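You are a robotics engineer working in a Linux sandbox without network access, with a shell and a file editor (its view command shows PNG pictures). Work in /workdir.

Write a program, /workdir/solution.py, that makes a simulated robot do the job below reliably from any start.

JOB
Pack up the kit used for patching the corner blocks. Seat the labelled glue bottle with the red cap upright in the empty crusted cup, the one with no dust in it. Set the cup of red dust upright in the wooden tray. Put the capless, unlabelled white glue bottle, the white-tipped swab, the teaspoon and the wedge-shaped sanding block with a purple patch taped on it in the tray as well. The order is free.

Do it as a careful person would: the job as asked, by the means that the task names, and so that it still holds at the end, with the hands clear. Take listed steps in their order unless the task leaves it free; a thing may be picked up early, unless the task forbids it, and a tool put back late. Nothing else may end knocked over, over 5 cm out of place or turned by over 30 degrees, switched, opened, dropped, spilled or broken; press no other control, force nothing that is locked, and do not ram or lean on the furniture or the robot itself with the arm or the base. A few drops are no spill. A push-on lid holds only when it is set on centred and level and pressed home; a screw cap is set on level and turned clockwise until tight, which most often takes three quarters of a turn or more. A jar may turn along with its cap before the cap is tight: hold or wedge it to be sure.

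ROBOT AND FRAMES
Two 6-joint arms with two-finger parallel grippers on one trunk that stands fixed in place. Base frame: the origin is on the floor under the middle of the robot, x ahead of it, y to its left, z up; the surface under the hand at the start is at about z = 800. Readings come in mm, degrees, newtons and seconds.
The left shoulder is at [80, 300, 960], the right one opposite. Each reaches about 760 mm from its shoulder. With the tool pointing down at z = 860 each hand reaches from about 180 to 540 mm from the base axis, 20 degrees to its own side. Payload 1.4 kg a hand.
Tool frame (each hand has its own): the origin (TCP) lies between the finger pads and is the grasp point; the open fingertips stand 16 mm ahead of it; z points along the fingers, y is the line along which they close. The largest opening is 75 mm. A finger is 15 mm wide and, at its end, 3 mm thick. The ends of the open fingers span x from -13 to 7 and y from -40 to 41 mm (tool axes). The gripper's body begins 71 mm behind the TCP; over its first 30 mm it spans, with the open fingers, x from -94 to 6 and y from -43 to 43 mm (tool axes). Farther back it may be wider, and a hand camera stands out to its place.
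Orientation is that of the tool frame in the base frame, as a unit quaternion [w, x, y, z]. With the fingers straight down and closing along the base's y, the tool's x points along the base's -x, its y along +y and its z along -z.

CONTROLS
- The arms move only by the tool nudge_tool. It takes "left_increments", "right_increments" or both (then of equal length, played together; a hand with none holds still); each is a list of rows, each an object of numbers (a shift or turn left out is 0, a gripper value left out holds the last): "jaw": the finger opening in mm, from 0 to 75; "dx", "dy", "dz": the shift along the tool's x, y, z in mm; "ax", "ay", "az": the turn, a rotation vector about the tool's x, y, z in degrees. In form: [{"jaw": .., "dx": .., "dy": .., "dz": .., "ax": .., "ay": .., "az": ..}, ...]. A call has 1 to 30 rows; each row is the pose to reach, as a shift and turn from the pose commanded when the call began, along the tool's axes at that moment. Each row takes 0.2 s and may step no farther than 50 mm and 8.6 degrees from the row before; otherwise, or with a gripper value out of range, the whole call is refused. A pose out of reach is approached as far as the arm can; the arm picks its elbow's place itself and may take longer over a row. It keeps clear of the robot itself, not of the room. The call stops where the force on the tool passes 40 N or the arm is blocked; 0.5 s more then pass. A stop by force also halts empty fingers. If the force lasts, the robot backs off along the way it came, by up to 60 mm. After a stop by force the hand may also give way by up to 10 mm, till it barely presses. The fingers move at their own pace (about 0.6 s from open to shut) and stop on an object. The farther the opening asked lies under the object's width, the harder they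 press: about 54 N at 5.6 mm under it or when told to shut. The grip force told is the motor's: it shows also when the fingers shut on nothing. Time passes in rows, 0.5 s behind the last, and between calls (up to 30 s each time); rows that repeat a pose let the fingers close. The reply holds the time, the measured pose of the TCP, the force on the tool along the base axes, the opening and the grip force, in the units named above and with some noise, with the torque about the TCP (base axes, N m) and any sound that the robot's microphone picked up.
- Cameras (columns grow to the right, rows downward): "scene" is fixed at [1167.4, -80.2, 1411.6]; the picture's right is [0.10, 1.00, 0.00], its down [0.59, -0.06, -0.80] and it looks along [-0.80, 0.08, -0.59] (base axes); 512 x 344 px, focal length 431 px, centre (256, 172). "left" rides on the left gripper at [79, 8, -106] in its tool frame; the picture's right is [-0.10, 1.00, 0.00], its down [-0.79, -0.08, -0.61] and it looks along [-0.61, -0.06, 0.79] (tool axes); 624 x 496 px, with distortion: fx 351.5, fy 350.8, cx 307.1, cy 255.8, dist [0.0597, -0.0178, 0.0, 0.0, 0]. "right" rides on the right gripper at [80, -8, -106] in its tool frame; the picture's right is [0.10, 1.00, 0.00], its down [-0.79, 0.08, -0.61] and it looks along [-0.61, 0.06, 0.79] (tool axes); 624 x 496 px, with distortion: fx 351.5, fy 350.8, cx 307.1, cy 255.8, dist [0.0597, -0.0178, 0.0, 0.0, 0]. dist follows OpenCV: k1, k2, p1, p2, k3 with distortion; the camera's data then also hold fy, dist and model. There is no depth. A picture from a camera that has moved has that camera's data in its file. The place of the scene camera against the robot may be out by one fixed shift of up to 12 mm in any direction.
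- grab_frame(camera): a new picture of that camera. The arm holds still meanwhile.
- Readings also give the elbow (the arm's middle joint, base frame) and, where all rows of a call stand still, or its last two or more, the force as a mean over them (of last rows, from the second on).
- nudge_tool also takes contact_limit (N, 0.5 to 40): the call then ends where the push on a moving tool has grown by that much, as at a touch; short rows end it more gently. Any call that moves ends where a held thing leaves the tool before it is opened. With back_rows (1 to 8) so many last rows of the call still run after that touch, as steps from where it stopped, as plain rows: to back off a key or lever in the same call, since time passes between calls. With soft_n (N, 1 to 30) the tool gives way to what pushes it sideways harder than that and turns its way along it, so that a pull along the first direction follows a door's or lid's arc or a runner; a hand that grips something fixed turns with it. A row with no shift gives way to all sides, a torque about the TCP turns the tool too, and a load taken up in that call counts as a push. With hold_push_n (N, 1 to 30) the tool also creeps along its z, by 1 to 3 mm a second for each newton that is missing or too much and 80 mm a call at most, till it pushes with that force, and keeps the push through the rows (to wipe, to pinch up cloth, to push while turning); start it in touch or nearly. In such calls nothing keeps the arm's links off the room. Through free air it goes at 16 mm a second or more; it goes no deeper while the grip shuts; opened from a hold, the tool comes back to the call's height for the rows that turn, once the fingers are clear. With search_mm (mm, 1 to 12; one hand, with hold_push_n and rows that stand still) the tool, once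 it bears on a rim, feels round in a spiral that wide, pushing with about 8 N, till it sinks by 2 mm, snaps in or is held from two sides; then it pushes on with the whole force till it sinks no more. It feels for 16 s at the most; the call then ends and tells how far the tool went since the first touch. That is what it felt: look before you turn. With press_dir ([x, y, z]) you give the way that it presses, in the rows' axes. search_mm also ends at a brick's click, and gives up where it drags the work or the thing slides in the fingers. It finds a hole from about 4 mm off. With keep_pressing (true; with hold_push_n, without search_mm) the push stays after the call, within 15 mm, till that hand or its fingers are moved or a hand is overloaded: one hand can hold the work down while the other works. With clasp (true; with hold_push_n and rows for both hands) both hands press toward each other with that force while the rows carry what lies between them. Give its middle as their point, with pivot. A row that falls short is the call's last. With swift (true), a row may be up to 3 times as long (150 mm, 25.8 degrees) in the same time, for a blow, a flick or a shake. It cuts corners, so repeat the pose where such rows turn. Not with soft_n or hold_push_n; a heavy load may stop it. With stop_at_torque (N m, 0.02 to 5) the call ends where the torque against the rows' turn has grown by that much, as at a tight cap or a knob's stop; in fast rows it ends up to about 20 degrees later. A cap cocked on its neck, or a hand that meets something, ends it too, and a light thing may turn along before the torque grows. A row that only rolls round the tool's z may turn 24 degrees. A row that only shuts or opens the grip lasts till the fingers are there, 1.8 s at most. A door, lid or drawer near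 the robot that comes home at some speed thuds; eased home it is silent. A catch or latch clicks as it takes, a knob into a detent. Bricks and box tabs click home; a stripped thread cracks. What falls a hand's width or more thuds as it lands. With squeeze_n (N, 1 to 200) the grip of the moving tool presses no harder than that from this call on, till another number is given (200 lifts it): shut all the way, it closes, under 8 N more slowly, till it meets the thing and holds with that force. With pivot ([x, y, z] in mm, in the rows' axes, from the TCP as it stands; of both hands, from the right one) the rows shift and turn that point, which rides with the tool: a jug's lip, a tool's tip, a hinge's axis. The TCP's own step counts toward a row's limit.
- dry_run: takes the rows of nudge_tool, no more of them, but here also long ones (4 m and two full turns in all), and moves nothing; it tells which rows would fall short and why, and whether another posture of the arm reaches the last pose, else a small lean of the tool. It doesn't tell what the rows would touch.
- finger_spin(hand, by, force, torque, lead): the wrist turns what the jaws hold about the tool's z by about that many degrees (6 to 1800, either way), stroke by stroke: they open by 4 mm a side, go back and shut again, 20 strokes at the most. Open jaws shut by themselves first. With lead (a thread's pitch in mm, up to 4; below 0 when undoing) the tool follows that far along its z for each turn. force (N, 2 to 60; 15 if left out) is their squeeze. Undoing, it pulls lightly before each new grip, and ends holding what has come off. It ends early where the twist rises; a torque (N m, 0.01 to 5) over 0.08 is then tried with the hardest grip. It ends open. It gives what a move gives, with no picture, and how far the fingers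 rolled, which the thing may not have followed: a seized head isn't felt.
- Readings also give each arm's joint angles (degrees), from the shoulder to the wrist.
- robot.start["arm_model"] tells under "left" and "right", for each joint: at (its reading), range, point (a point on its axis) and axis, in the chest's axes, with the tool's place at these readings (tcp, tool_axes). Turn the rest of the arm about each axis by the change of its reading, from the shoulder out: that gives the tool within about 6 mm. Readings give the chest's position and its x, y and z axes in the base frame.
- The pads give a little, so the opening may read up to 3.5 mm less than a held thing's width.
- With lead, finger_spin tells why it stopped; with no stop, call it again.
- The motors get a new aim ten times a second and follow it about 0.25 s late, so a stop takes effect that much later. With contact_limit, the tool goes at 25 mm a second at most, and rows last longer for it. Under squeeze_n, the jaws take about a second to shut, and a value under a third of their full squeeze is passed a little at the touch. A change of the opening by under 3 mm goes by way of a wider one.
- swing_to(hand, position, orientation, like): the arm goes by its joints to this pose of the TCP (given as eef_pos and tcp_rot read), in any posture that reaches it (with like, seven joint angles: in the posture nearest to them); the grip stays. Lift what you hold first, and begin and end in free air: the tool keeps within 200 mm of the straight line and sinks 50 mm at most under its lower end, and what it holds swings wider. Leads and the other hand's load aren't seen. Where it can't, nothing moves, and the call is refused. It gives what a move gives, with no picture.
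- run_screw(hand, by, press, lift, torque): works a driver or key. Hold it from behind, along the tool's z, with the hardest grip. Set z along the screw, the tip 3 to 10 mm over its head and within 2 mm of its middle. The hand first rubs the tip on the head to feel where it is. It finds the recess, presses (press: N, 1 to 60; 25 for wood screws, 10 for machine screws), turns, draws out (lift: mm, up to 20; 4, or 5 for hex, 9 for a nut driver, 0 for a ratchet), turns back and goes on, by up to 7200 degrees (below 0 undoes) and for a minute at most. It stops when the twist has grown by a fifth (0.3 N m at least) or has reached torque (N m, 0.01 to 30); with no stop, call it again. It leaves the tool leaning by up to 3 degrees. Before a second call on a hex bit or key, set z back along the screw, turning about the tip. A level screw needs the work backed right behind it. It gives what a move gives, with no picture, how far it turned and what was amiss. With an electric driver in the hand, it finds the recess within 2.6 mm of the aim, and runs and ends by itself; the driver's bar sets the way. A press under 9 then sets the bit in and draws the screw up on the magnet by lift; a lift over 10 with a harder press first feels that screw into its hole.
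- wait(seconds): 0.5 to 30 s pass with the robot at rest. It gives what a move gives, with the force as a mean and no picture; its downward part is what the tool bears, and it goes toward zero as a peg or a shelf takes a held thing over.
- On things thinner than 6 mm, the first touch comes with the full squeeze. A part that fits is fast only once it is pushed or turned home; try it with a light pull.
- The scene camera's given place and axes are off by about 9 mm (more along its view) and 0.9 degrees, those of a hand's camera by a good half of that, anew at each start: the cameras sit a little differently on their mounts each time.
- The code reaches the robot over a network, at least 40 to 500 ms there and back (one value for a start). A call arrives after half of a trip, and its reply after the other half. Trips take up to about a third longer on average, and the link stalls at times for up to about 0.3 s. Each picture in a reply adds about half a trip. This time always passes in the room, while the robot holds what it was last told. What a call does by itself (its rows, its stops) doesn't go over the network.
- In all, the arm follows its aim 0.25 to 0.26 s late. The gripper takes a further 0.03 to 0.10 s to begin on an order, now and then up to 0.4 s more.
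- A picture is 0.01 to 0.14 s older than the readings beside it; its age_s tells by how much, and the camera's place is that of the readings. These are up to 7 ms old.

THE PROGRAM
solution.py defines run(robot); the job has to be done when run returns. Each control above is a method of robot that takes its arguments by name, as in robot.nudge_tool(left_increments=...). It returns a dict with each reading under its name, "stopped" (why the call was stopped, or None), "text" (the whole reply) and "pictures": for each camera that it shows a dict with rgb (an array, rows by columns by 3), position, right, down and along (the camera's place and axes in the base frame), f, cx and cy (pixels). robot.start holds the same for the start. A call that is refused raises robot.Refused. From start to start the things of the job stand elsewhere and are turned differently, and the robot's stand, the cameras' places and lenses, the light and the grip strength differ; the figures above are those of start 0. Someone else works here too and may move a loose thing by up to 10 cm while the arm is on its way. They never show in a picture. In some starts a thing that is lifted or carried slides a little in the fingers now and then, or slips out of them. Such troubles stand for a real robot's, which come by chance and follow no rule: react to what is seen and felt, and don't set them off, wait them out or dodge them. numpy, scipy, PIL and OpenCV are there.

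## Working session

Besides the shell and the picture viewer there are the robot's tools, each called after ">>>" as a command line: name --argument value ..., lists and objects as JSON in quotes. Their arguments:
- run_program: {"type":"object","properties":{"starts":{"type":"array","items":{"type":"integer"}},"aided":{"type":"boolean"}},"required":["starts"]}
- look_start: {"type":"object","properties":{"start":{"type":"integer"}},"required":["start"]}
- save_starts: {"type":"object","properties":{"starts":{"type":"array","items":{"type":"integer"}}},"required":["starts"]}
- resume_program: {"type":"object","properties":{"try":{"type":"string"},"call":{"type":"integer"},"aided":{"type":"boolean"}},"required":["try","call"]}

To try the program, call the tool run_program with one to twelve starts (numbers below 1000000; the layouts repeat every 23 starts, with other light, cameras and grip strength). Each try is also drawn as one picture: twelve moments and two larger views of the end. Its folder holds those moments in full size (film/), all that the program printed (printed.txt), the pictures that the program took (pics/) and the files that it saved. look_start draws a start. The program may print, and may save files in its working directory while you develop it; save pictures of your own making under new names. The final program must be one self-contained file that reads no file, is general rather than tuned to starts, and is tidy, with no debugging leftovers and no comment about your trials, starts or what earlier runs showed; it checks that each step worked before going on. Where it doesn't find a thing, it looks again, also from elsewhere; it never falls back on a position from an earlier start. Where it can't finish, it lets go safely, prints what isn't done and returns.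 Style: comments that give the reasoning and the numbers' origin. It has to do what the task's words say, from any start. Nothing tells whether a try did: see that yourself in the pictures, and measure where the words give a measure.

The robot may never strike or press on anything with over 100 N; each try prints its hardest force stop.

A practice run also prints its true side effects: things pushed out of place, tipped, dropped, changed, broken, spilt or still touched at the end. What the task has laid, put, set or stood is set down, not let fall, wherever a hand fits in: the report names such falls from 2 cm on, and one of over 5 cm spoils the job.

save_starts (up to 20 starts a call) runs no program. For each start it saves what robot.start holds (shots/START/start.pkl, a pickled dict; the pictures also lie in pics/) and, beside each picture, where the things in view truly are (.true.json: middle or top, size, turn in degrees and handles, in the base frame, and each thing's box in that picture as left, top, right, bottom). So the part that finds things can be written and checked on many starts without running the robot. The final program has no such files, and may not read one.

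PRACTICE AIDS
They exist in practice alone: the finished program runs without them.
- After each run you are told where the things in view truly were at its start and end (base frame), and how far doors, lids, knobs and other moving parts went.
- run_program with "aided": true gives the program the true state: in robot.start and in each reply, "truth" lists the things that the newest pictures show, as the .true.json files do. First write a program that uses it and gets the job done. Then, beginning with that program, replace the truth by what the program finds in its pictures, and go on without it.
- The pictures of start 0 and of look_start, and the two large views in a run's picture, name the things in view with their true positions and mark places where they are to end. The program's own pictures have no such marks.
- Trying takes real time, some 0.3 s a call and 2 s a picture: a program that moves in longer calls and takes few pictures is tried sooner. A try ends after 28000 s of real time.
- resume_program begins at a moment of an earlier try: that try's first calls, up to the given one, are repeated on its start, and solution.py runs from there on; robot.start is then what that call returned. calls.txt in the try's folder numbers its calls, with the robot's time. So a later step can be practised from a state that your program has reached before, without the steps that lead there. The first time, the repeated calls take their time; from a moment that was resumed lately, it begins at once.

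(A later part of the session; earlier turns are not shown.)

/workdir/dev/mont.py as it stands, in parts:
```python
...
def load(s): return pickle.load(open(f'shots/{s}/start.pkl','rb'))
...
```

View /workdir/view/m1.png

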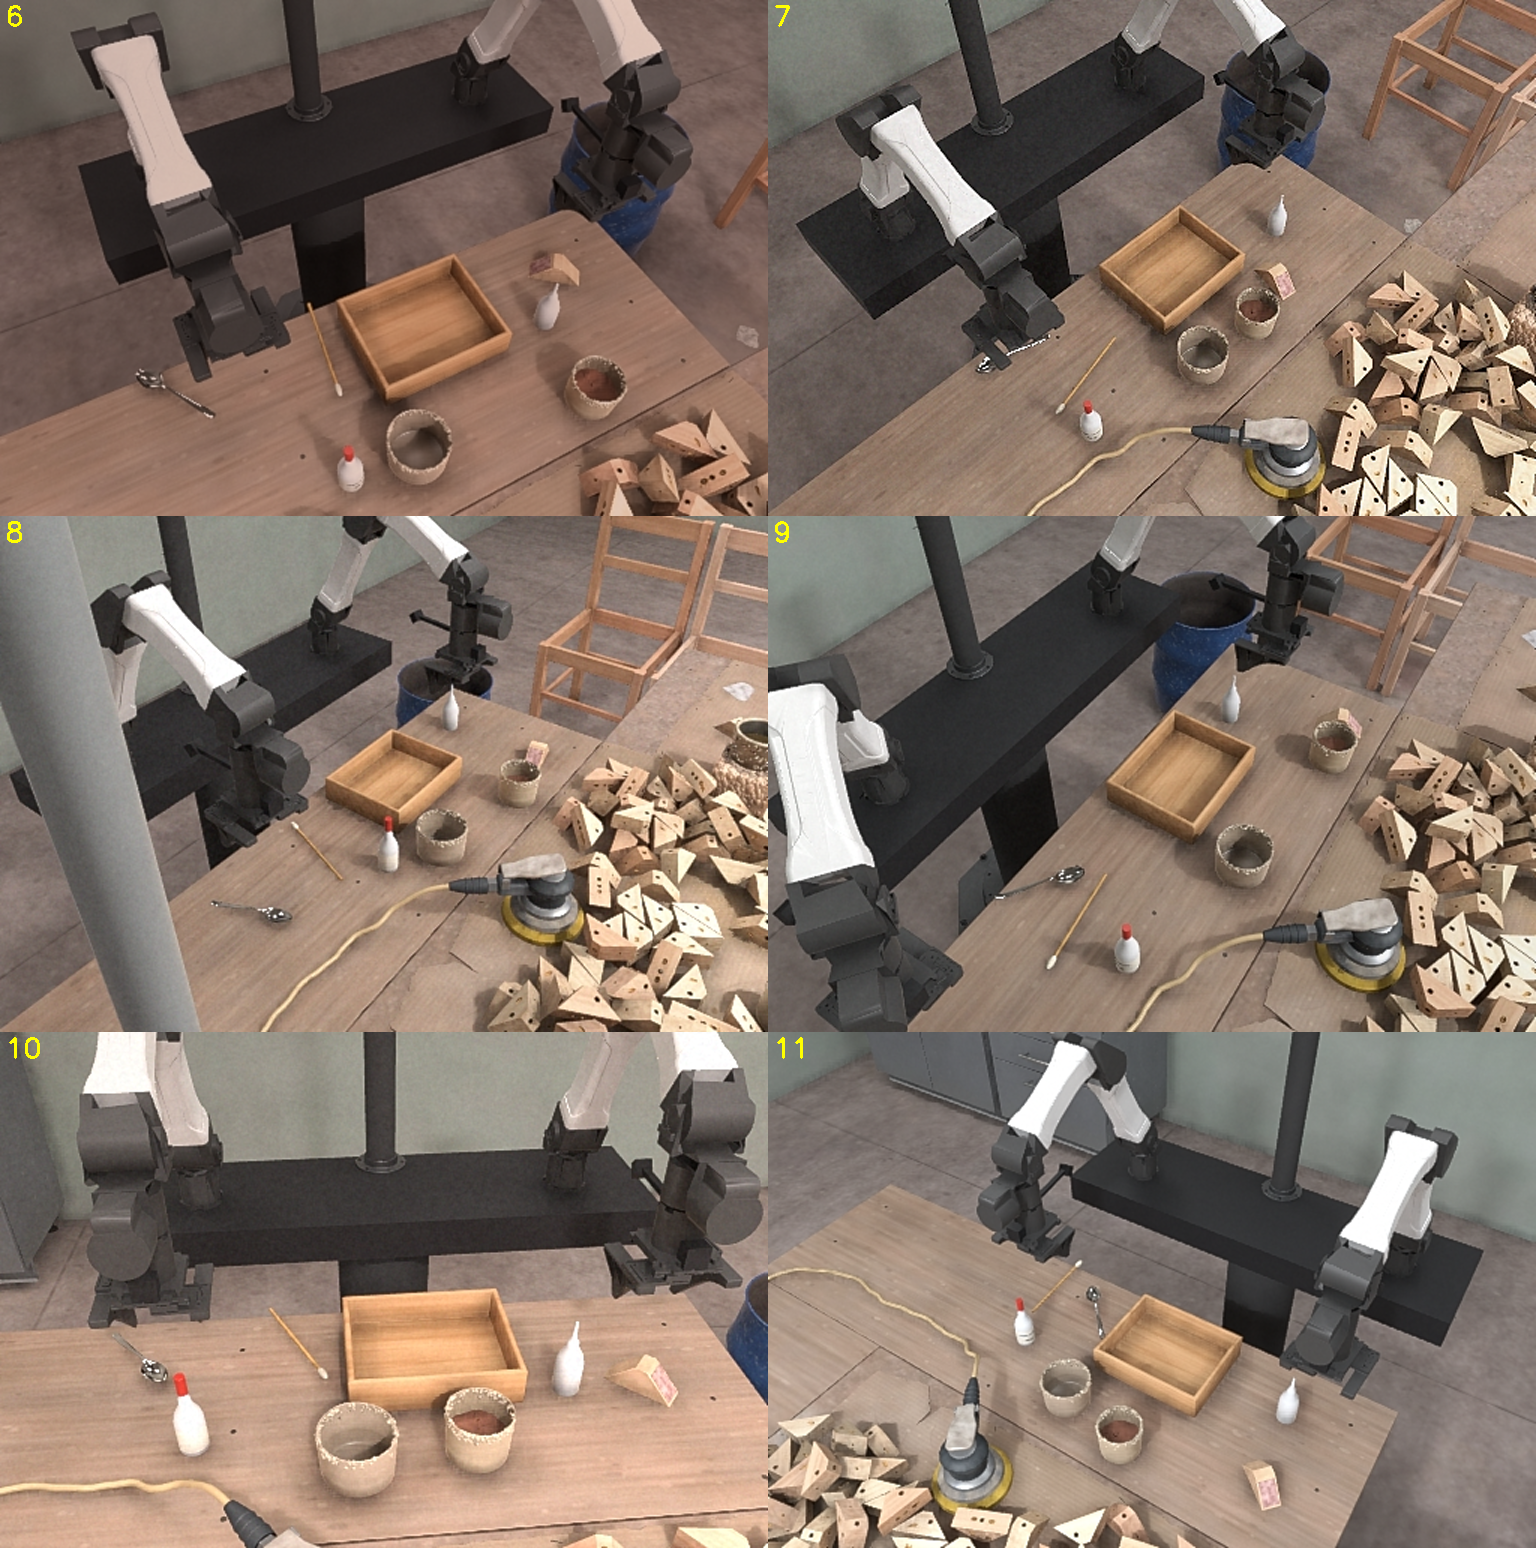

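View /workdir/view/m2.png

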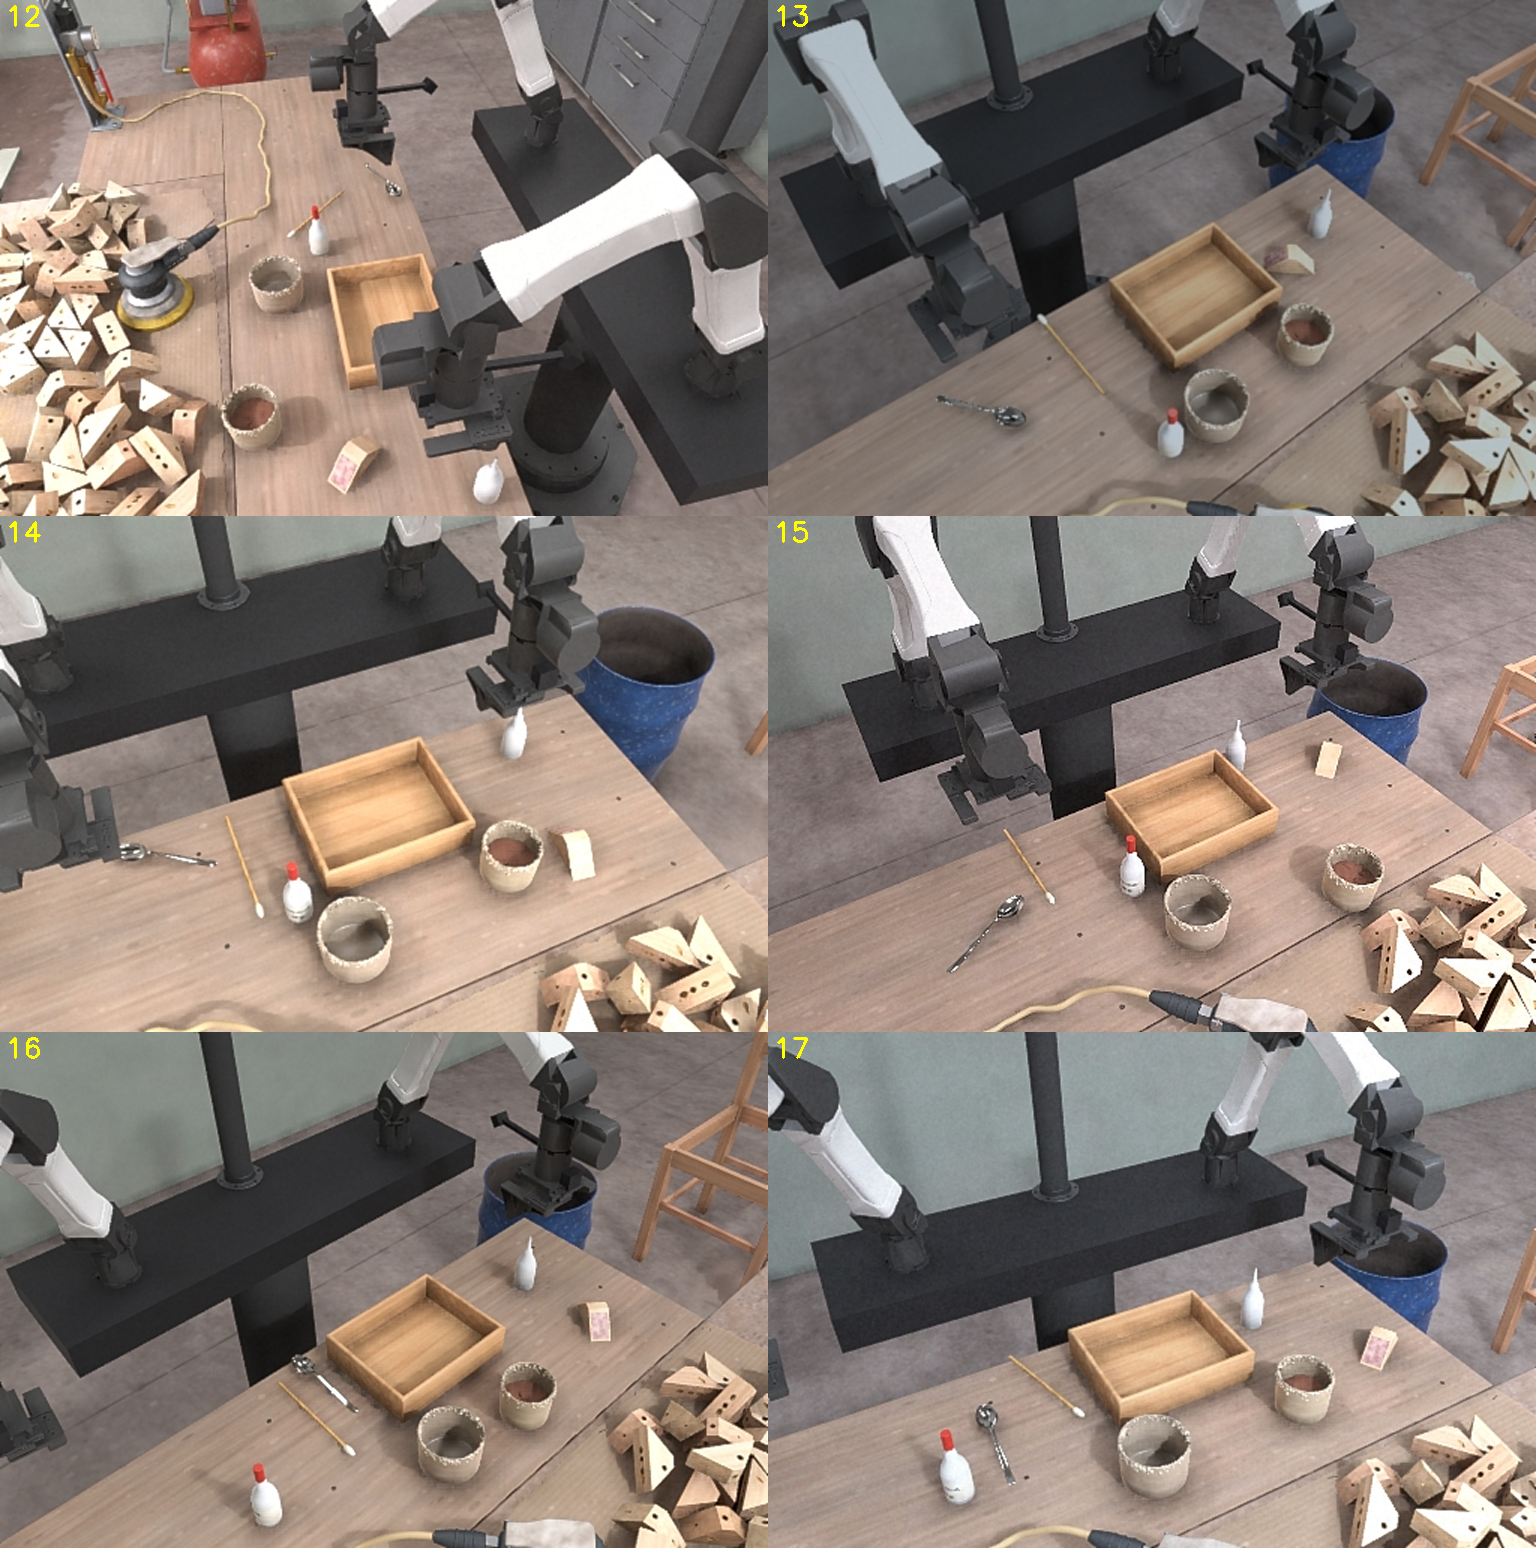

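View /workdir/view/m3.png

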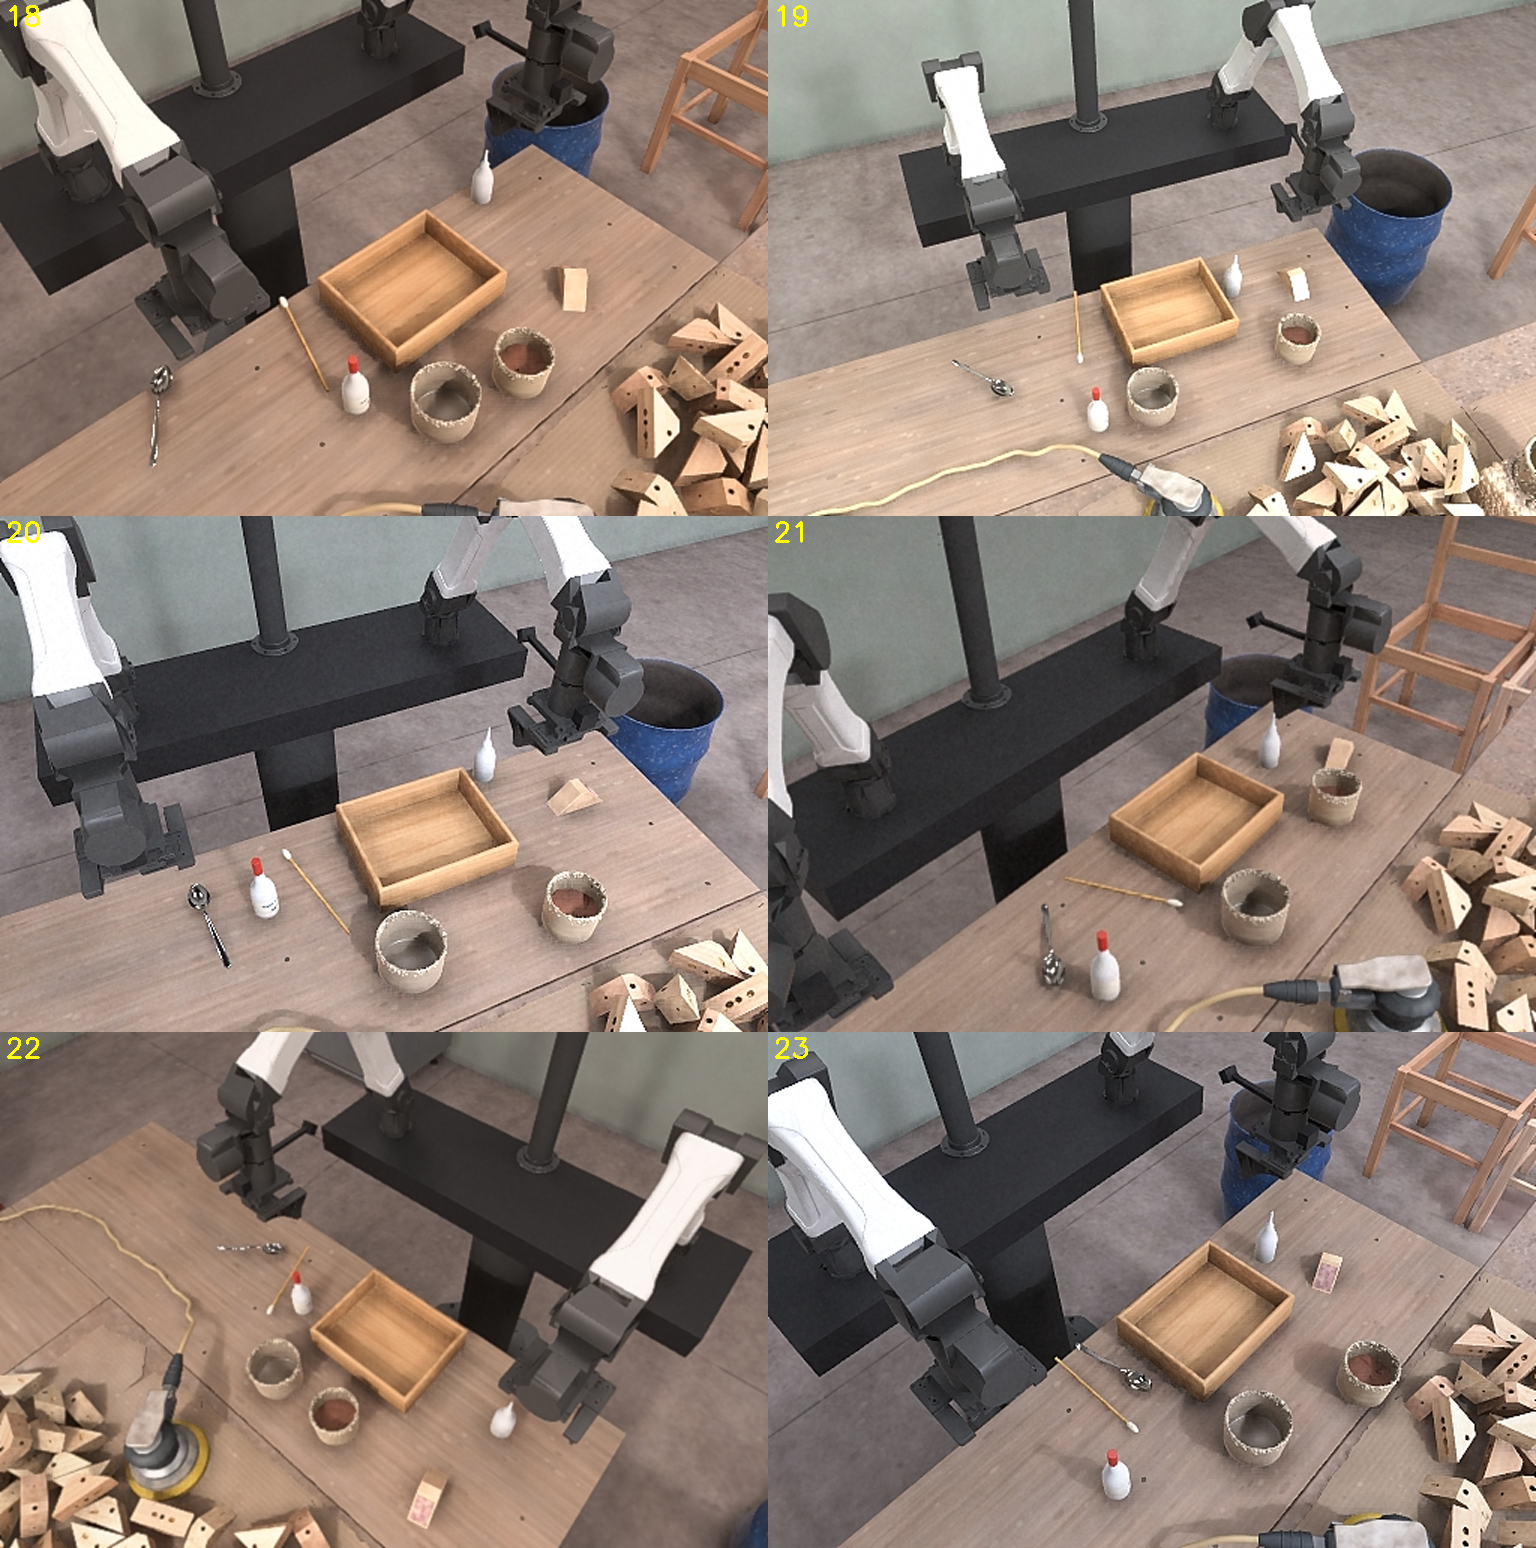

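```bash
cd /workdir; cat > dev/kin.py <<'E'
import numpy as np, math
from scipy.spatial.transform import Rotation as Rot
SIDE={'left':1,'right':-1}
def rot(axis,deg): return Rot.from_rotvec(np.radians(deg)*np.asarray(axis,float)/np.linalg.norm(axis)).as_matrix()
def quat2R(q): return Rot.from_quat([q[1],q[2],q[3],q[0]]).as_matrix()
def tool_R(head,tilt,roll=0):
    "fingers lean by tilt from straight down toward the heading; roll turns about the vertical-ish tool axis (ccw from above)"
    return rot([0,0,1],head)@rot([0,1,0],180-tilt)@rot([0,0,1],-roll)
def heading(hand,p): return math.degrees(math.atan2(p[1]-300*SIDE[hand],p[0]-60))
def fk_model(m,q):
    R=np.eye(3);t=np.zeros(3)
    for i in range(7):
        a=np.array(m['axis'][i]);
        if not a.any(): continue
        Ri=rot(a,q[i]-m['at'][i]);p=np.array(m['point'][i])
        t=t+R@(p-Ri@p);R=R@Ri
    return R@np.array(m['tcp'])+t+[0,0,960],R@np.array(m['tool_axes']).T
def fk(hand,q,full=False):
    s=SIDE[hand]
    R=rot([0,0,1],-s*q[0]);p=np.array([60,300*s,960.])+R@[20,0,0];P=[p]
    R=R@rot([0,1,0],q[1]);p=p+R@[0,0,264];P.append(p)
    R=R@rot([0,1,0],q[3]);p=p+R@[-60,0,245];P.append(p)
    R=R@rot([0,1,0],q[4]);p=p+R@[0,0,73.8];P.append(p)
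    R=R@rot([-s,0,0],q[5]-90)
    R=R@rot([0,0,-s],q[6])
    p=p+R@[44,0,166.5]
    return (p,R,P) if full else (p,R)
LIM=np.array([[-148,173],[-88,118],[0,0],[2,175],[-88,88],[2,178],[-118,118]])
def ik(hand,p,R):
    "returns joints, wrist distance"
    s=SIDE[hand];w=np.asarray(p)-R@[44,0,166.5]-[60,300*s,960]
    az=math.atan2(w[1],w[0]);Rz=rot([0,0,1],math.degrees(az));L=Rz.T@R;w=Rz.T@w
    z=L[:,2];pitch=math.atan2(z[0],z[2])%(2*math.pi);b=math.asin(np.clip(z[1],-1,1))
    M=(rot([0,1,0],math.degrees(pitch))@rot([-1,0,0],math.degrees(b))).T@L
    roll=math.degrees(math.atan2(M[1,0],M[0,0]))
    x=w[0]-20-73.8*math.sin(pitch);h=w[2]-73.8*math.cos(pitch);d=math.hypot(x,h);l1,l2=264,252.24
    c=np.clip((d*d-l1*l1-l2*l2)/(2*l1*l2),-1,1);e=math.acos(c)
    q2=math.atan2(x,h)-math.atan2(l2*math.sin(e),l1+l2*math.cos(e))
    q4=math.degrees(e)+13.76;q2=math.degrees(q2)
    return np.array([-s*math.degrees(az),q2,0,q4,math.degrees(pitch)-q2-q4,90+s*math.degrees(b),-s*roll]),d
def ok(hand,p,R,dmax=510,m=2):
    q,d=ik(hand,p,R)
    idx=[0,1,3,4,5,6]
    return d<=dmax and all(LIM[i,0]+m<=q[i]<=LIM[i,1]-m for i in idx)
if __name__=='__main__':
    import pickle
    for s in (0,5):
        d=pickle.load(open(f'shots/{s}/start.pkl','rb'))
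        for h in SIDE:
            q=d[h+'_joint angles'];p,R=fk(h,q)
            print(p.round(1),d[h+'_eef_pos'],Rot.from_matrix(R.T@quat2R(d[h+'_tcp_rot'])).as_rotvec(degrees=True).round(2))
            q=np.array([20,40,0,70,30,60,50.]);p,R=fk(h,q);p2,R2=fk_model(d['arm_model'][h],q)
            print('  ',(p-p2).round(1),Rot.from_matrix(R.T@R2).as_rotvec(degrees=True).round(2),ik(h,p,R))
    for z in (815,850,900,950,1000,1050,1100):
        out=[]
        for t in (0,10,20,30,40,50,60,70):
            r=[r for r in range(100,800,5) if ok('left',[60+r,300,z],tool_R(0,t))]
            out.append(f'{t}:{r[0]}-{r[-1]}' if r else f'{t}:-')
        print(z,' '.join(out))
E
python3 dev/kin.py
```

```text
[397.8 298.1 885.3] [398.1, 298.1, 885.6] [ 0.04 -0.14  0.06]
   [-0.1 -0.1  0. ] [-0.  0.  0.] (array([20.        , 39.99999089,  0.        , 69.99922929, 30.00077981,
       60.        , 50.        ]), 455.33964023254765)
[ 396.7 -300.8  884.5] [396.8, -300.6, 884.5] [-0.06 -0.1  -0.  ]
   [-0.   0.1 -0. ] [0.01 0.   0.  ] (array([20.        , 39.99999089,  0.        , 69.99922929, 30.00077981,
       60.        , 50.        ]), 455.33964023254765)
[393.8 297.3 890.3] [393.8, 297.3, 890.4] [ 0.06 -0.11 -0.14]
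   [ 0.  -0.1  0. ] [ 0.   -0.01 -0.  ] (array([20.        , 39.99999089,  0.        , 69.99922929, 30.00077981,
       60.        , 50.        ]), 455.33964023254765)
[ 321.2 -542.1  885.9] [321.4, -542.1, 886.1] [ 0.02 -0.09 -0.07]
   [-0.1  0.3  0.1] [-0.    0.    0.01] (array([20.        , 39.99999089,  0.        , 69.99922929, 30.00077981,
       60.        , 50.        ]), 455.33964023254765)
815 0:100-475 10:100-515 20:100-560 30:145-600 40:210-645 50:260-680 60:300-715 70:350-740
850 0:100-465 10:100-510 20:100-550 30:100-595 40:120-640 50:230-675 60:290-710 70:325-740
900 0:100-445 10:100-490 20:100-535 30:100-580 40:100-625 50:140-665 60:185-705 70:300-735
950 0:100-410 10:100-470 20:100-515 30:100-560 40:100-605 50:110-650 60:160-690 70:205-725
1000 0:110-335 10:100-425 20:100-485 30:100-530 40:100-580 50:100-630 60:125-675 70:175-710
1050 0:- 10:170-340 20:115-445 30:100-495 40:100-550 50:100-600 60:125-650 70:145-690
1100 0:- 10:- 20:215-345 30:135-450 40:100-505 50:100-565 60:125-615 70:145-665
```

```bash
cd /workdir; cat > dev/mv.py <<'E'
import numpy as np, math, pickle
from kin import *
class Dev:
    def __init__(s,robot):
        s.robot=robot;s.last=robot.start;s.log=[('start',{},s.strip(robot.start))]
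        s.cmd={h:s.pose(h) for h in SIDE}
    def strip(s,r):
        r=dict(r); r['pictures']={c:{k:v for k,v in p.items() if k!='rgb'} for c,p in r.get('pictures',{}).items()};return r
    def call(s,name,**k):
        r=getattr(s.robot,name)(**k)
        s.log.append((name,k,s.strip(r)))
        if 'left_eef_pos' in r: s.last=r
        return r
    def save(s): pickle.dump(s.log,open('log.pkl','wb'))
    def pose(s,h): return np.array(s.last[h+'_eef_pos'],float),quat2R(s.last[h+'_tcp_rot'])
    def move(s,h,p,R,jaw=None,step=35,turn=7,hold=0,**k):
        p0,R0=s.cmd[h];d=R0.T@(np.asarray(p,float)-p0);rv=Rot.from_matrix(R0.T@R).as_rotvec(degrees=True)
        n=max(1,math.ceil(np.linalg.norm(d)/step),math.ceil(np.linalg.norm(rv)/turn))
        if n+hold>30:
            s.move(h,p0+R0@d/2,R0@Rot.from_rotvec(rv/2,degrees=True).as_matrix(),jaw,step,turn,0,**k)
            return s.move(h,p,R,jaw,step,turn,hold,**k)
        rows=[]
        for i in list(range(1,n+1))+[n]*hold:
            v=np.r_[d,rv]*i/n;row=dict(zip(('dx','dy','dz','ax','ay','az'),map(float,v)))
            if jaw is not None: row['jaw']=float(jaw)
            rows.append(row)
        r=s.call('nudge_tool',**{h+'_increments':rows},**k)
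        s.cmd[h]=(np.asarray(p,float),R)
        pm,Rm=s.pose(h)
        print(h,'t',r['clock'],'cmd',np.round(p,1),'err',(pm-p).round(1),Rot.from_matrix(Rm@R.T).as_rotvec(degrees=True).round(1),'F',r[h+'_force'],'open',r[h+'_opening'],r[h+'_grip_force'],r['stopped'],list(r.get('pictures',{})))
        return r
    def grab(s,c): return s.call('grab_frame',camera=c)
def truth(r):
    return {t['name']:t for t in r['truth'] if 'size' in t and 'centre' in t}
E
cat > solution.py <<'E'
import sys; sys.path.insert(0,'/workdir/dev')
from mv import *
def run(robot):
    d=Dev(robot)
    print(type(robot.start['truth']))
    T=truth(robot.start)
    def look(h,name,back,z,tilt,roll=0,jaw=None,dh=0):
        c=np.array(T[name]['centre']);hd=heading(h,c)+dh;u=np.array([math.cos(math.radians(hd)),math.sin(math.radians(hd)),0])
        p=c-u*back;p[2]=z;R=tool_R(hd,tilt,roll)
        print(name,ok(h,p,R),ik(h,p,R)[0].round(0))
        r=d.move(h,p,R,jaw=jaw)
        r=d.grab(h)
        return r
    for h in SIDE:
        p,R=d.cmd[h]; r=d.move(h,p+[0,0,90],R)
    print(r['text'])
    r=d.grab('scene'); print(r['text']); print(r.keys())
    look('right','teaspoon',30,960,5)
    look('right','teaspoon',20,890,0)
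    look('right','glue swab',30,890,0)
    look('right','glue swab',30,890,0,jaw=40)
    look('right','glue swab',30,890,0,jaw=0)
    look('right','glue swab',30,960,10,jaw=75)
    look('right','labelled thin-glue bottle',90,960,15)
    look('right','labelled thin-glue bottle',60,900,35)
    look('right','labelled thin-glue bottle',90,970,25)
    look('right','bottle cup',120,970,25)
    look('right','bottle cup',60,930,40)
    look('right','wooden tray',60,980,15)
    p,R=d.cmd['right'];d.move('right',[350,-350,980],tool_R(0,5))
    look('left','bare thin-glue bottle',90,960,5)
    look('left','taped sanding block',80,970,15)
    look('left','taped sanding block',30,890,20)
    look('left','red dust cup',180,970,30)
    look('left','red dust cup',110,920,40)
    look('left','red dust cup',70,890,55)
    d.grab('scene')
    d.save()
E
```

```text
(no output)
```

>>> run_program --starts '[0]' --aided true

```text
start 0: the program ran to its end; ended at 41 s after 41 calls; force stops 0; side effects: none; picture: runs/004_start0/film.png
truly, at the start (base frame, mm): labelled thin-glue bottle middle [603.0, -251.0, 852.0], turned 167.0 degrees; taped sanding block middle [599.0, 236.0, 818.0], turned 110.0 degrees; wooden tray top [520.0, 20.0, 808.0], turned -92.0 degrees; red dust cup middle [752.0, 88.0, 832.0], turned -97.0 degrees; bare thin-glue bottle middle [502.0, 193.0, 852.0], turned -34.0 degrees; teaspoon middle [471.0, -130.0, 807.0], turned 7.0 degrees; glue swab middle [484.0, -178.0, 804.0], turned -1.0 degrees; nozzle cap middle [603.0, -251.0, 895.0], turned 167.0 degrees; wooden tray middle [520.0, 20.0, 825.0], turned -90.0 degrees; bottle cup middle [690.0, -80.0, 831.0], turned -90.0 degrees; corner block middle [838.0, 256.0, 819.0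], turned -142.0 degrees
truly, at the end (base frame, mm): labelled thin-glue bottle middle [603.0, -251.0, 852.0], turned 167.0 degrees; taped sanding block middle [599.0, 236.0, 818.0], turned 110.0 degrees; wooden tray top [520.0, 20.0, 808.0], turned -92.0 degrees; red dust cup middle [752.0, 88.0, 832.0], turned -97.0 degrees; teaspoon middle [471.0, -130.0, 807.0], turned 7.0 degrees; glue swab middle [484.0, -178.0, 804.0], turned -1.0 degrees; corner block middle [835.0, 137.0, 822.0], turned 75.0 degrees; wooden tray middle [520.0, 20.0, 825.0], turned -90.0 degrees; bottle cup middle [690.0, -80.0, 831.0], turned -90.0 degrees; corner block middle [879.0, 99.0, 826.0], turned -48.0 degrees; corner block middle [867.0, 177.0, 826.0], turned 127.0 degrees; corner block middle [838.0, 256.0, 819.0], turned -142.0 degrees; corner block middle [912.0, 184.0, 837.0], turned 28.0 degrees; corner block middle [898.0, 255.0, 822.0], turned -102.0 degrees; corner block middle [943.0, 101.0, 819.0], turned 101.0 degrees; corner block middle [862.0, 289.0, 819.0], turned 171.0 degrees
truly, parts that move: sander lever turns from 0 (shut) to 9 (open) degrees: -0 at the start, -0 to -0 on the way, -0 at the end; sander pad turns from 0 (shut) to 360 (open) degrees: 0 at the start, 0 to 0 on the way, 0 at the end
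0.1 None []
glue swab True [16. 44.  0. 64. 72. 90. -0.]
right t 11.8 cmd [ 455.2 -186.3  890. ] err [-1.7 -0.5 -4.8] [-0.2  0.9 -0.2] F [1.1, -1.0, -1.9] open 0.0 41.0 None []
glue swab True [16. 32.  0. 66. 71. 90. -0.]
right t 13.4 cmd [ 455.2 -186.3  960. ] err [ 1.3 -0.5 -1.2] [-0.   0.2 -0.1] F [6.6, 2.1, 1.9] open 74.5 0.1 None []
labelled thin-glue bottle True [ 5. 39.  0. 56. 70. 90.  0.]
right t 15.2 cmd [ 513.4 -259.1  960. ] err [-3.  -1.7  1.5] [-0.1  0.  -0.2] F [-7.7, 0.2, -2.0] open 74.5 0.1 None []
labelled thin-glue bottle True [ 5. 27.  0. 93. 25. 90.  0.]
right t 17.0 cmd [ 543.2 -256.4  900. ] err [ 1.5 -1.1 -3.1] [-0.1  0.5 -0.1] F [8.4, 2.0, 1.5] open 74.5 0.1 None []
labelled thin-glue bottle True [ 5. 27.  0. 74. 54. 90. -0.]
right t 18.8 cmd [ 513.4 -259.1  970. ] err [-1.9 -0.9 -5.6] [-0.1  0.5 -0.2] F [-7.0, -0.7, -3.4] open 74.5 0.1 None []
bottle cup False [19. 62.  0. 14. 79. 90. -0.]
right t 21.1 cmd [ 576.7 -119.6  970. ] err [ -8.9 -17.4   1.4] [-0.   0.4 -1.9] F [-0.4, -1.0, 0.5] open 74.5 0.0 None []
bottle cup True [19. 55.  0. 42. 43. 90.  0.]
right t 22.9 cmd [633.4 -99.8 930. ] err [ -9.8 -20.2  -0.3] [-0.2  0.1 -1.9] F [-7.4, -2.7, -2.5] open 74.5 0.2 None []
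wooden tray False [35. 60.  0. 14. 91. 90. -0.]
right t 25.3 cmd [470.7 -14.3 980. ] err [  2.3 -20.5  -5.7] [ 0.4 -1.  -2.4] F [4.6, 3.0, 0.0] open 74.5 0.0 None []
right t 28.7 cmd [ 350 -350  980] err [-10.2 -14.4 -13. ] [ 0.4 -1.7 -3. ] F [3.6, 0.6, 2.1] open 74.5 0.1 None []
bare thin-glue bottle True [14. 26.  0. 76. 73. 90.  0.]
left t 30.1 cmd [414.5 214.2 960. ] err [ 0.1 -0.1  2.9] [-0.3 -0.4  0. ] F [1.3, 0.6, 1.7] open 74.9 0.0 None []
taped sanding block True [ 7. 42.  0. 48. 75. 90.  0.]
left t 32.1 cmd [519.6 245.4 970. ] err [-1.1 -1.3  2.4] [-0.3 -0.4 -0.2] F [-11.8, 2.0, -4.1] open 74.9 0.1 None []
taped sanding block True [ 7. 49.  0. 55. 56. 90. -0.]
left t 33.9 cmd [569.2 239.5 890. ] err [ 0.9 -1.9  6.7] [-0.2 -0.9 -0.2] F [-0.8, 0.1, 2.4] open 74.9 0.0 None []
red dust cup True [17. 49.  0. 40. 61. 90.  0.]
left t 35.9 cmd [579.9 140.7 970. ] err [4.1 1.7 5.4] [-0.3 -0.8  0.4] F [-12.1, 4.5, -4.6] open 74.9 0.1 None []
red dust cup True [17. 57.  0. 39. 43. 90.  0.]
left t 37.7 cmd [646.8 120.2 920. ] err [0.8 1.3 3.2] [-0.1  0.2  0.3] F [7.4, -1.1, 1.6] open 74.9 0.1 None []
red dust cup True [17. 54.  0. 61. 10. 90. -0.]
left t 39.5 cmd [685.1 108.5 890. ] err [ -1.    1.3 -11.8] [0.3 1.1 0.3] F [14.0, -3.8, -1.5] open 74.9 0.0 None []
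```

```bash
cd /workdir; ls runs/004_start0 runs/004_start0/pics | head -70; head -70 runs/004_start0/printed.txt | cut -c1-250; head -20 runs/004_start0/calls.txt | cut -c1-200
```

```text
runs/004_start0:
calls.txt
film
film.png
log.pkl
pics
printed.txt
solution.py

runs/004_start0/pics:
000_left.json
000_left.png
000_right.json
000_right.png
000_scene.json
000_scene.png
003_scene.json
003_scene.png
005_right.json
005_right.png
007_right.json
007_right.png
010_right.json
010_right.png
012_right.json
012_right.png
014_right.json
014_right.png
017_right.json
017_right.png
019_right.json
019_right.png
021_right.json
021_right.png
024_right.json
024_right.png
026_right.json
026_right.png
028_right.json
028_right.png
031_right.json
031_right.png
034_left.json
034_left.png
037_left.json
037_left.png
039_left.json
039_left.png
042_left.json
042_left.png
044_left.json
044_left.png
046_left.json
046_left.png
047_scene.json
047_scene.png
<class 'list'>
left t 1.3 cmd [398.1 298.1 975.6] err [-1.  -1.2 -7.6] [-0.1  1.  -0. ] F [-5.4, 1.0, -3.2] open 74.9 0.1 None []
right t 2.7 cmd [ 396.8 -300.6  974.5] err [-2.2 -0.6 -6.9] [-0.1  1.  -0.1] F [-1.6, 0.2, -1.9] open 74.9 0.1 None []
clock: 2.7
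left_eef_pos: [397.3, 297.2, 968.4]
left_tcp_rot: [-0.005, 0.004, 1.0, -0.004]
left_force: [-1.5, 0.2, -1.4]
left_ft_torque: [-0.03, -0.05, 0.0]
left_opening: 74.9
left_grip_force: 0.2
left_joint angles: [0.3, 25.1, 0.0, 76.6, 78.9, 89.6, -0.2]
left_elbow: [191.9, 298.9, 1199.1]
right_eef_pos: [394.6, -301.2, 967.6]
right_tcp_rot: [-0.009, 0.001, 1.0, 0.003]
right_force: [-1.6, 0.2, -1.9]
right_ft_torque: [-0.02, -0.05, 0.01]
right_opening: 74.9
right_grip_force: 0.1
right_joint angles: [-0.4, 24.8, 0.0, 77.2, 78.9, 89.6, -0.3]
right_elbow: [190.9, -301.0, 1200.0]
right joints allow a turn about the tool's z of: [120.0, -120.0]
chest position: [0.0, -0.1, 960.0]
chest axes: [[1.0, 0.0, 0.0], [0.0, 1.0, 0.0], [0.0, 0.0, 1.0]]
taken
dict_keys(['stopped', 'text', 'taken', 'truth', 'pictures'])
teaspoon True [22. 40.  0. 55. 80. 90. -0.]
right t 4.9 cmd [ 443.3 -141.5  960. ] err [-2.7 -1.2  3.1] [ 0.4 -0.4 -0.3] F [-7.7, -3.1, -3.2] open 74.9 0.0 None []
teaspoon True [22. 48.  0. 57. 75. 90.  0.]
right t 6.7 cmd [ 452.5 -137.6  890. ] err [-1.2 -0.4  5.7] [ 0.4 -0.9 -0.1] F [-6.7, -2.0, -0.3] open 74.9 0.0 None []
glue swab True [16. 44.  0. 64. 72. 90. -0.]
right t 8.3 cmd [ 455.2 -186.3  890. ] err [-1.3 -0.1 -5.1] [-0.1  0.9 -0.1] F [7.0, 2.2, -0.6] open 74.9 0.0 None []
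glue swab True [16. 44.  0. 64. 72. 90. -0.]
right t 10.1 cmd [ 455.2 -186.3  890. ] err [-1.1 -0.8 -5. ] [-0.1  0.7 -0.2] F [5.0, 1.9, 0.1] open 39.9 0.1 None []
glue swab True [16. 44.  0. 64. 72. 90. -0.]
right t 11.8 cmd [ 455.2 -186.3  890. ] err [-1.7 -0.5 -4.8] [-0.2  0.9 -0.2] F [1.1, -1.0, -1.9] open 0.0 41.0 None []
glue swab True [16. 32.  0. 66. 71. 90. -0.]
right t 13.4 cmd [ 455.2 -186.3  960. ] err [ 1.3 -0.5 -1.2] [-0.   0.2 -0.1] F [6.6, 2.1, 1.9] open 74.5 0.1 None []
labelled thin-glue bottle True [ 5. 39.  0. 56. 70. 90.  0.]
right t 15.2 cmd [ 513.4 -259.1  960. ] err [-3.  -1.7  1.5] [-0.1  0.  -0.2] F [-7.7, 0.2, -2.0] open 74.5 0.1 None []
labelled thin-glue bottle True [ 5. 27.  0. 93. 25. 90.  0.]
right t 17.0 cmd [ 543.2 -256.4  900. ] err [ 1.5 -1.1 -3.1] [-0.1  0.5 -0.1] F [8.4, 2.0, 1.5] open 74.5 0.1 None []
labelled thin-glue bottle True [ 5. 27.  0. 74. 54. 90. -0.]
right t 18.8 cmd [ 513.4 -259.1  970. ] err [-1.9 -0.9 -5.6] [-0.1  0.5 -0.2] F [-7.0, -0.7, -3.4] open 74.5 0.1 None []
bottle cup False [19. 62.  0. 14. 79. 90. -0.]
right t 21.1 cmd [ 576.7 -119.6  970. ] err [ -8.9 -17.4   1.4] [-0.   0.4 -1.9] F [-0.4, -1.0, 0.5] open 74.5 0.0 None []
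bottle cup True [19. 55.  0. 42. 43. 90.  0.]
right t 22.9 cmd [633.4 -99.8 930. ] err [ -9.8 -20.2  -0.3] [-0.2  0.1 -1.9] F [-7.4, -2.7, -2.5] open 74.5 0.2 None []
wooden tray False [35. 60.  0. 14. 91. 90. -0.]
right t 25.3 cmd [470.7 -14.3 980. ] err [  2.3 -20.5  -5.7] [ 0.4 -1.  -2.4] F [4.6, 3.0, 0.0] open 74.5 0.0 None []
right t 28.7 cmd [ 350 -350  980] err [-10.2 -14.4 -13. ] [ 0.4 -1.7 -3. ] F [3.6, 0.6, 2.1] open 74.5 0.1 None []
bare thin-glue bottle True [14. 26.  0. 76. 73. 90.  0.]
left t 30.1 cmd [414.5 214.2 960. ] err [ 0.1 -0.1  2.9] [-0.3 -0.4  0. ] F [1.3, 0.6, 1.7] open 74.9 0.0 None []
taped sanding block True [ 7. 42.  0. 48. 75. 90.  0.]
left t 32.1 cmd [519.6 245.4 970. ] err [-1.1 -1.3  2.4] [-0.3 -0.4 -0.2] F [-11.8, 2.0, -4.1] open 74.9 0.1 None []
taped sanding block True [ 7. 49.  0. 55. 56. 90. -0.]
left t 33.9 cmd [569.2 239.5 890. ] err [ 0.9 -1.9  6.7] [-0.2 -0.9 -0.2] F [-0.8, 0.1, 2.4] open 74.9 0.0 None []
red dust cup True [17. 49.  0. 40. 61. 90.  0.]
left t 35.9 cmd [579.9 140.7 970. ] err [4.1 1.7 5.4] [-0.3 -0.8  0.4] F [-12.1, 4.5, -4.6] open 74.9 0.1 None []
red dust cup True [17. 57.  0. 39. 43. 90.  0.]
left t 37.7 cmd [646.8 120.2 920. ] err [0.8 1.3 3.2] [-0.1  0.2  0.3] F [7.4, -1.1, 1.6] open 74.9 0.1 None []
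red dust cup True [17. 54.  0. 61. 10. 90. -0.]
left t 39.5 cmd [685.1 108.5 890. ] err [ -1.    1.3 -11.8] [0.3 1.1 0.3] F [14.0, -3.8, -1.5] open 74.9 0.0 None []
1 1.3 s nudge_tool
2 2.7 s nudge_tool
3 3.0 s grab_frame
4 4.9 s nudge_tool
5 5.2 s grab_frame
6 6.7 s nudge_tool
7 7.0 s grab_frame
8 8.3 s nudge_tool
9 8.6 s grab_frame
10 10.1 s nudge_tool
11 10.4 s grab_frame
12 11.8 s nudge_tool
13 12.1 s grab_frame
14 13.4 s nudge_tool
15 13.7 s grab_frame
16 15.2 s nudge_tool
17 15.5 s grab_frame
18 17.0 s nudge_tool
19 17.3 s grab_frame
20 18.8 s nudge_tool
```

View /workdir/runs/004_start0/film.png

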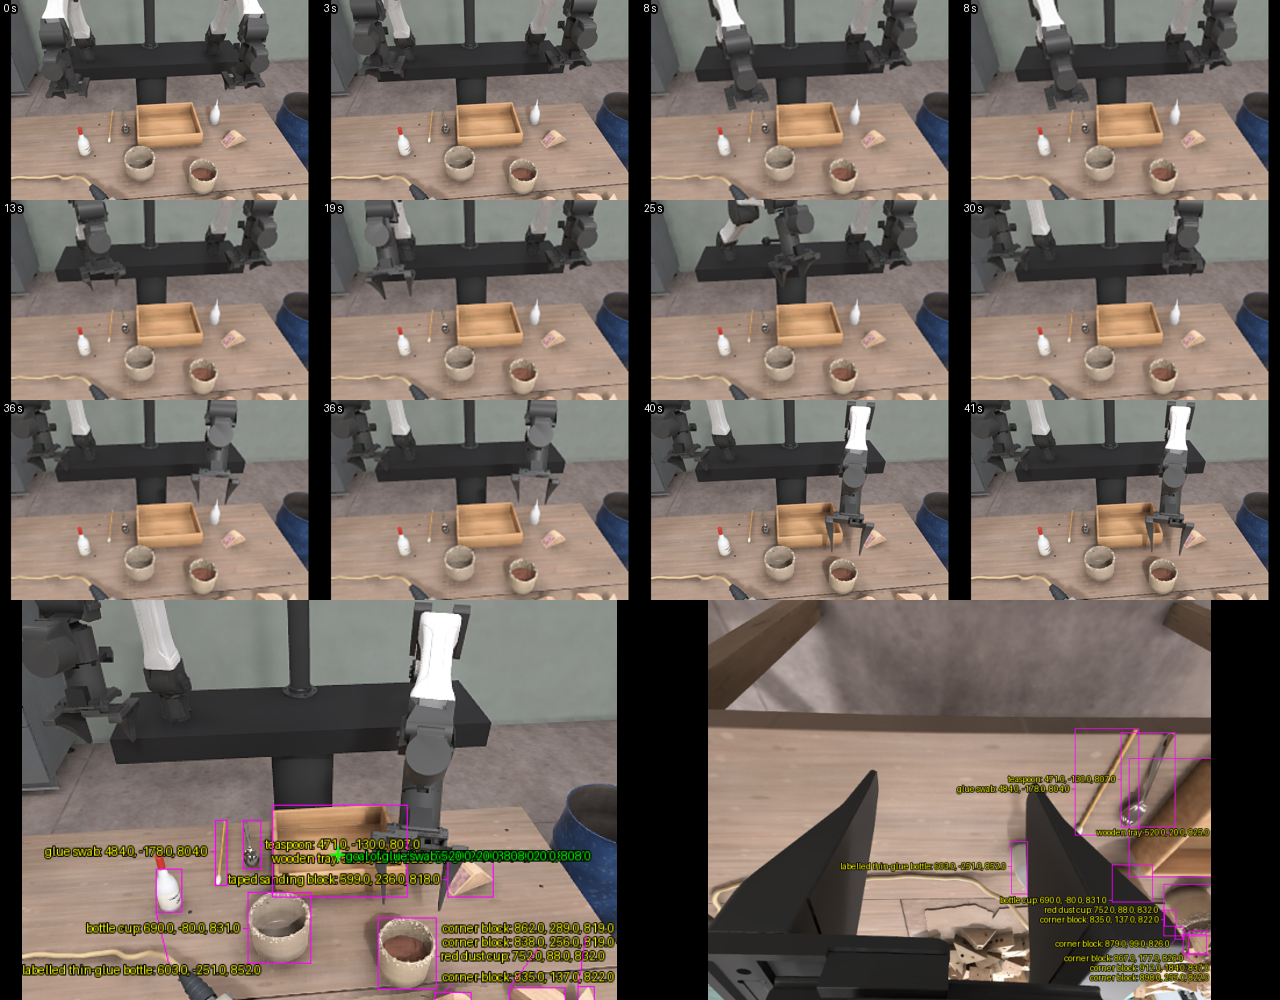

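```bash
cd /workdir; cat > dev/sheet.py <<'E'
import sys,cv2,numpy as np,glob,os
def sheet(files,out,cols=3,scale=0.8,flip=True):
    ims=[]
    for f in files:
        im=cv2.imread(f) if isinstance(f,str) else f
        if flip and im.shape[1]==624: im=im[::-1,::-1]
        if im.shape[:2]!=(496,624):
            s=min(624/im.shape[1],496/im.shape[0]);im=cv2.resize(im,None,fx=s,fy=s,interpolation=cv2.INTER_CUBIC);c=np.zeros((496,624,3),np.uint8);c[:im.shape[0],:im.shape[1]]=im;im=c
        im=cv2.resize(im,None,fx=scale,fy=scale,interpolation=cv2.INTER_AREA)
        if isinstance(f,str): cv2.putText(im,os.path.basename(f)[:-4],(4,16),0,0.55,(0,255,255),2)
        ims.append(im)
    while len(ims)%cols: ims.append(np.zeros_like(ims[0]))
    cv2.imwrite(out,np.vstack([np.hstack(ims[i:i+cols]) for i in range(0,len(ims),cols)]))
if __name__=='__main__':
    run=sys.argv[1];cols=int(sys.argv[2]);sc=float(sys.argv[3])
    fs=[glob.glob(f'{run}/pics/{int(n):03d}_*.png')[0] for n in sys.argv[4:]]
    sheet(fs,'view/s.png',cols,sc)
E
python3 dev/sheet.py runs/004_start0 3 0.85 7 12 14 21 26 28 39 44 46
```

```text
(no output)
```

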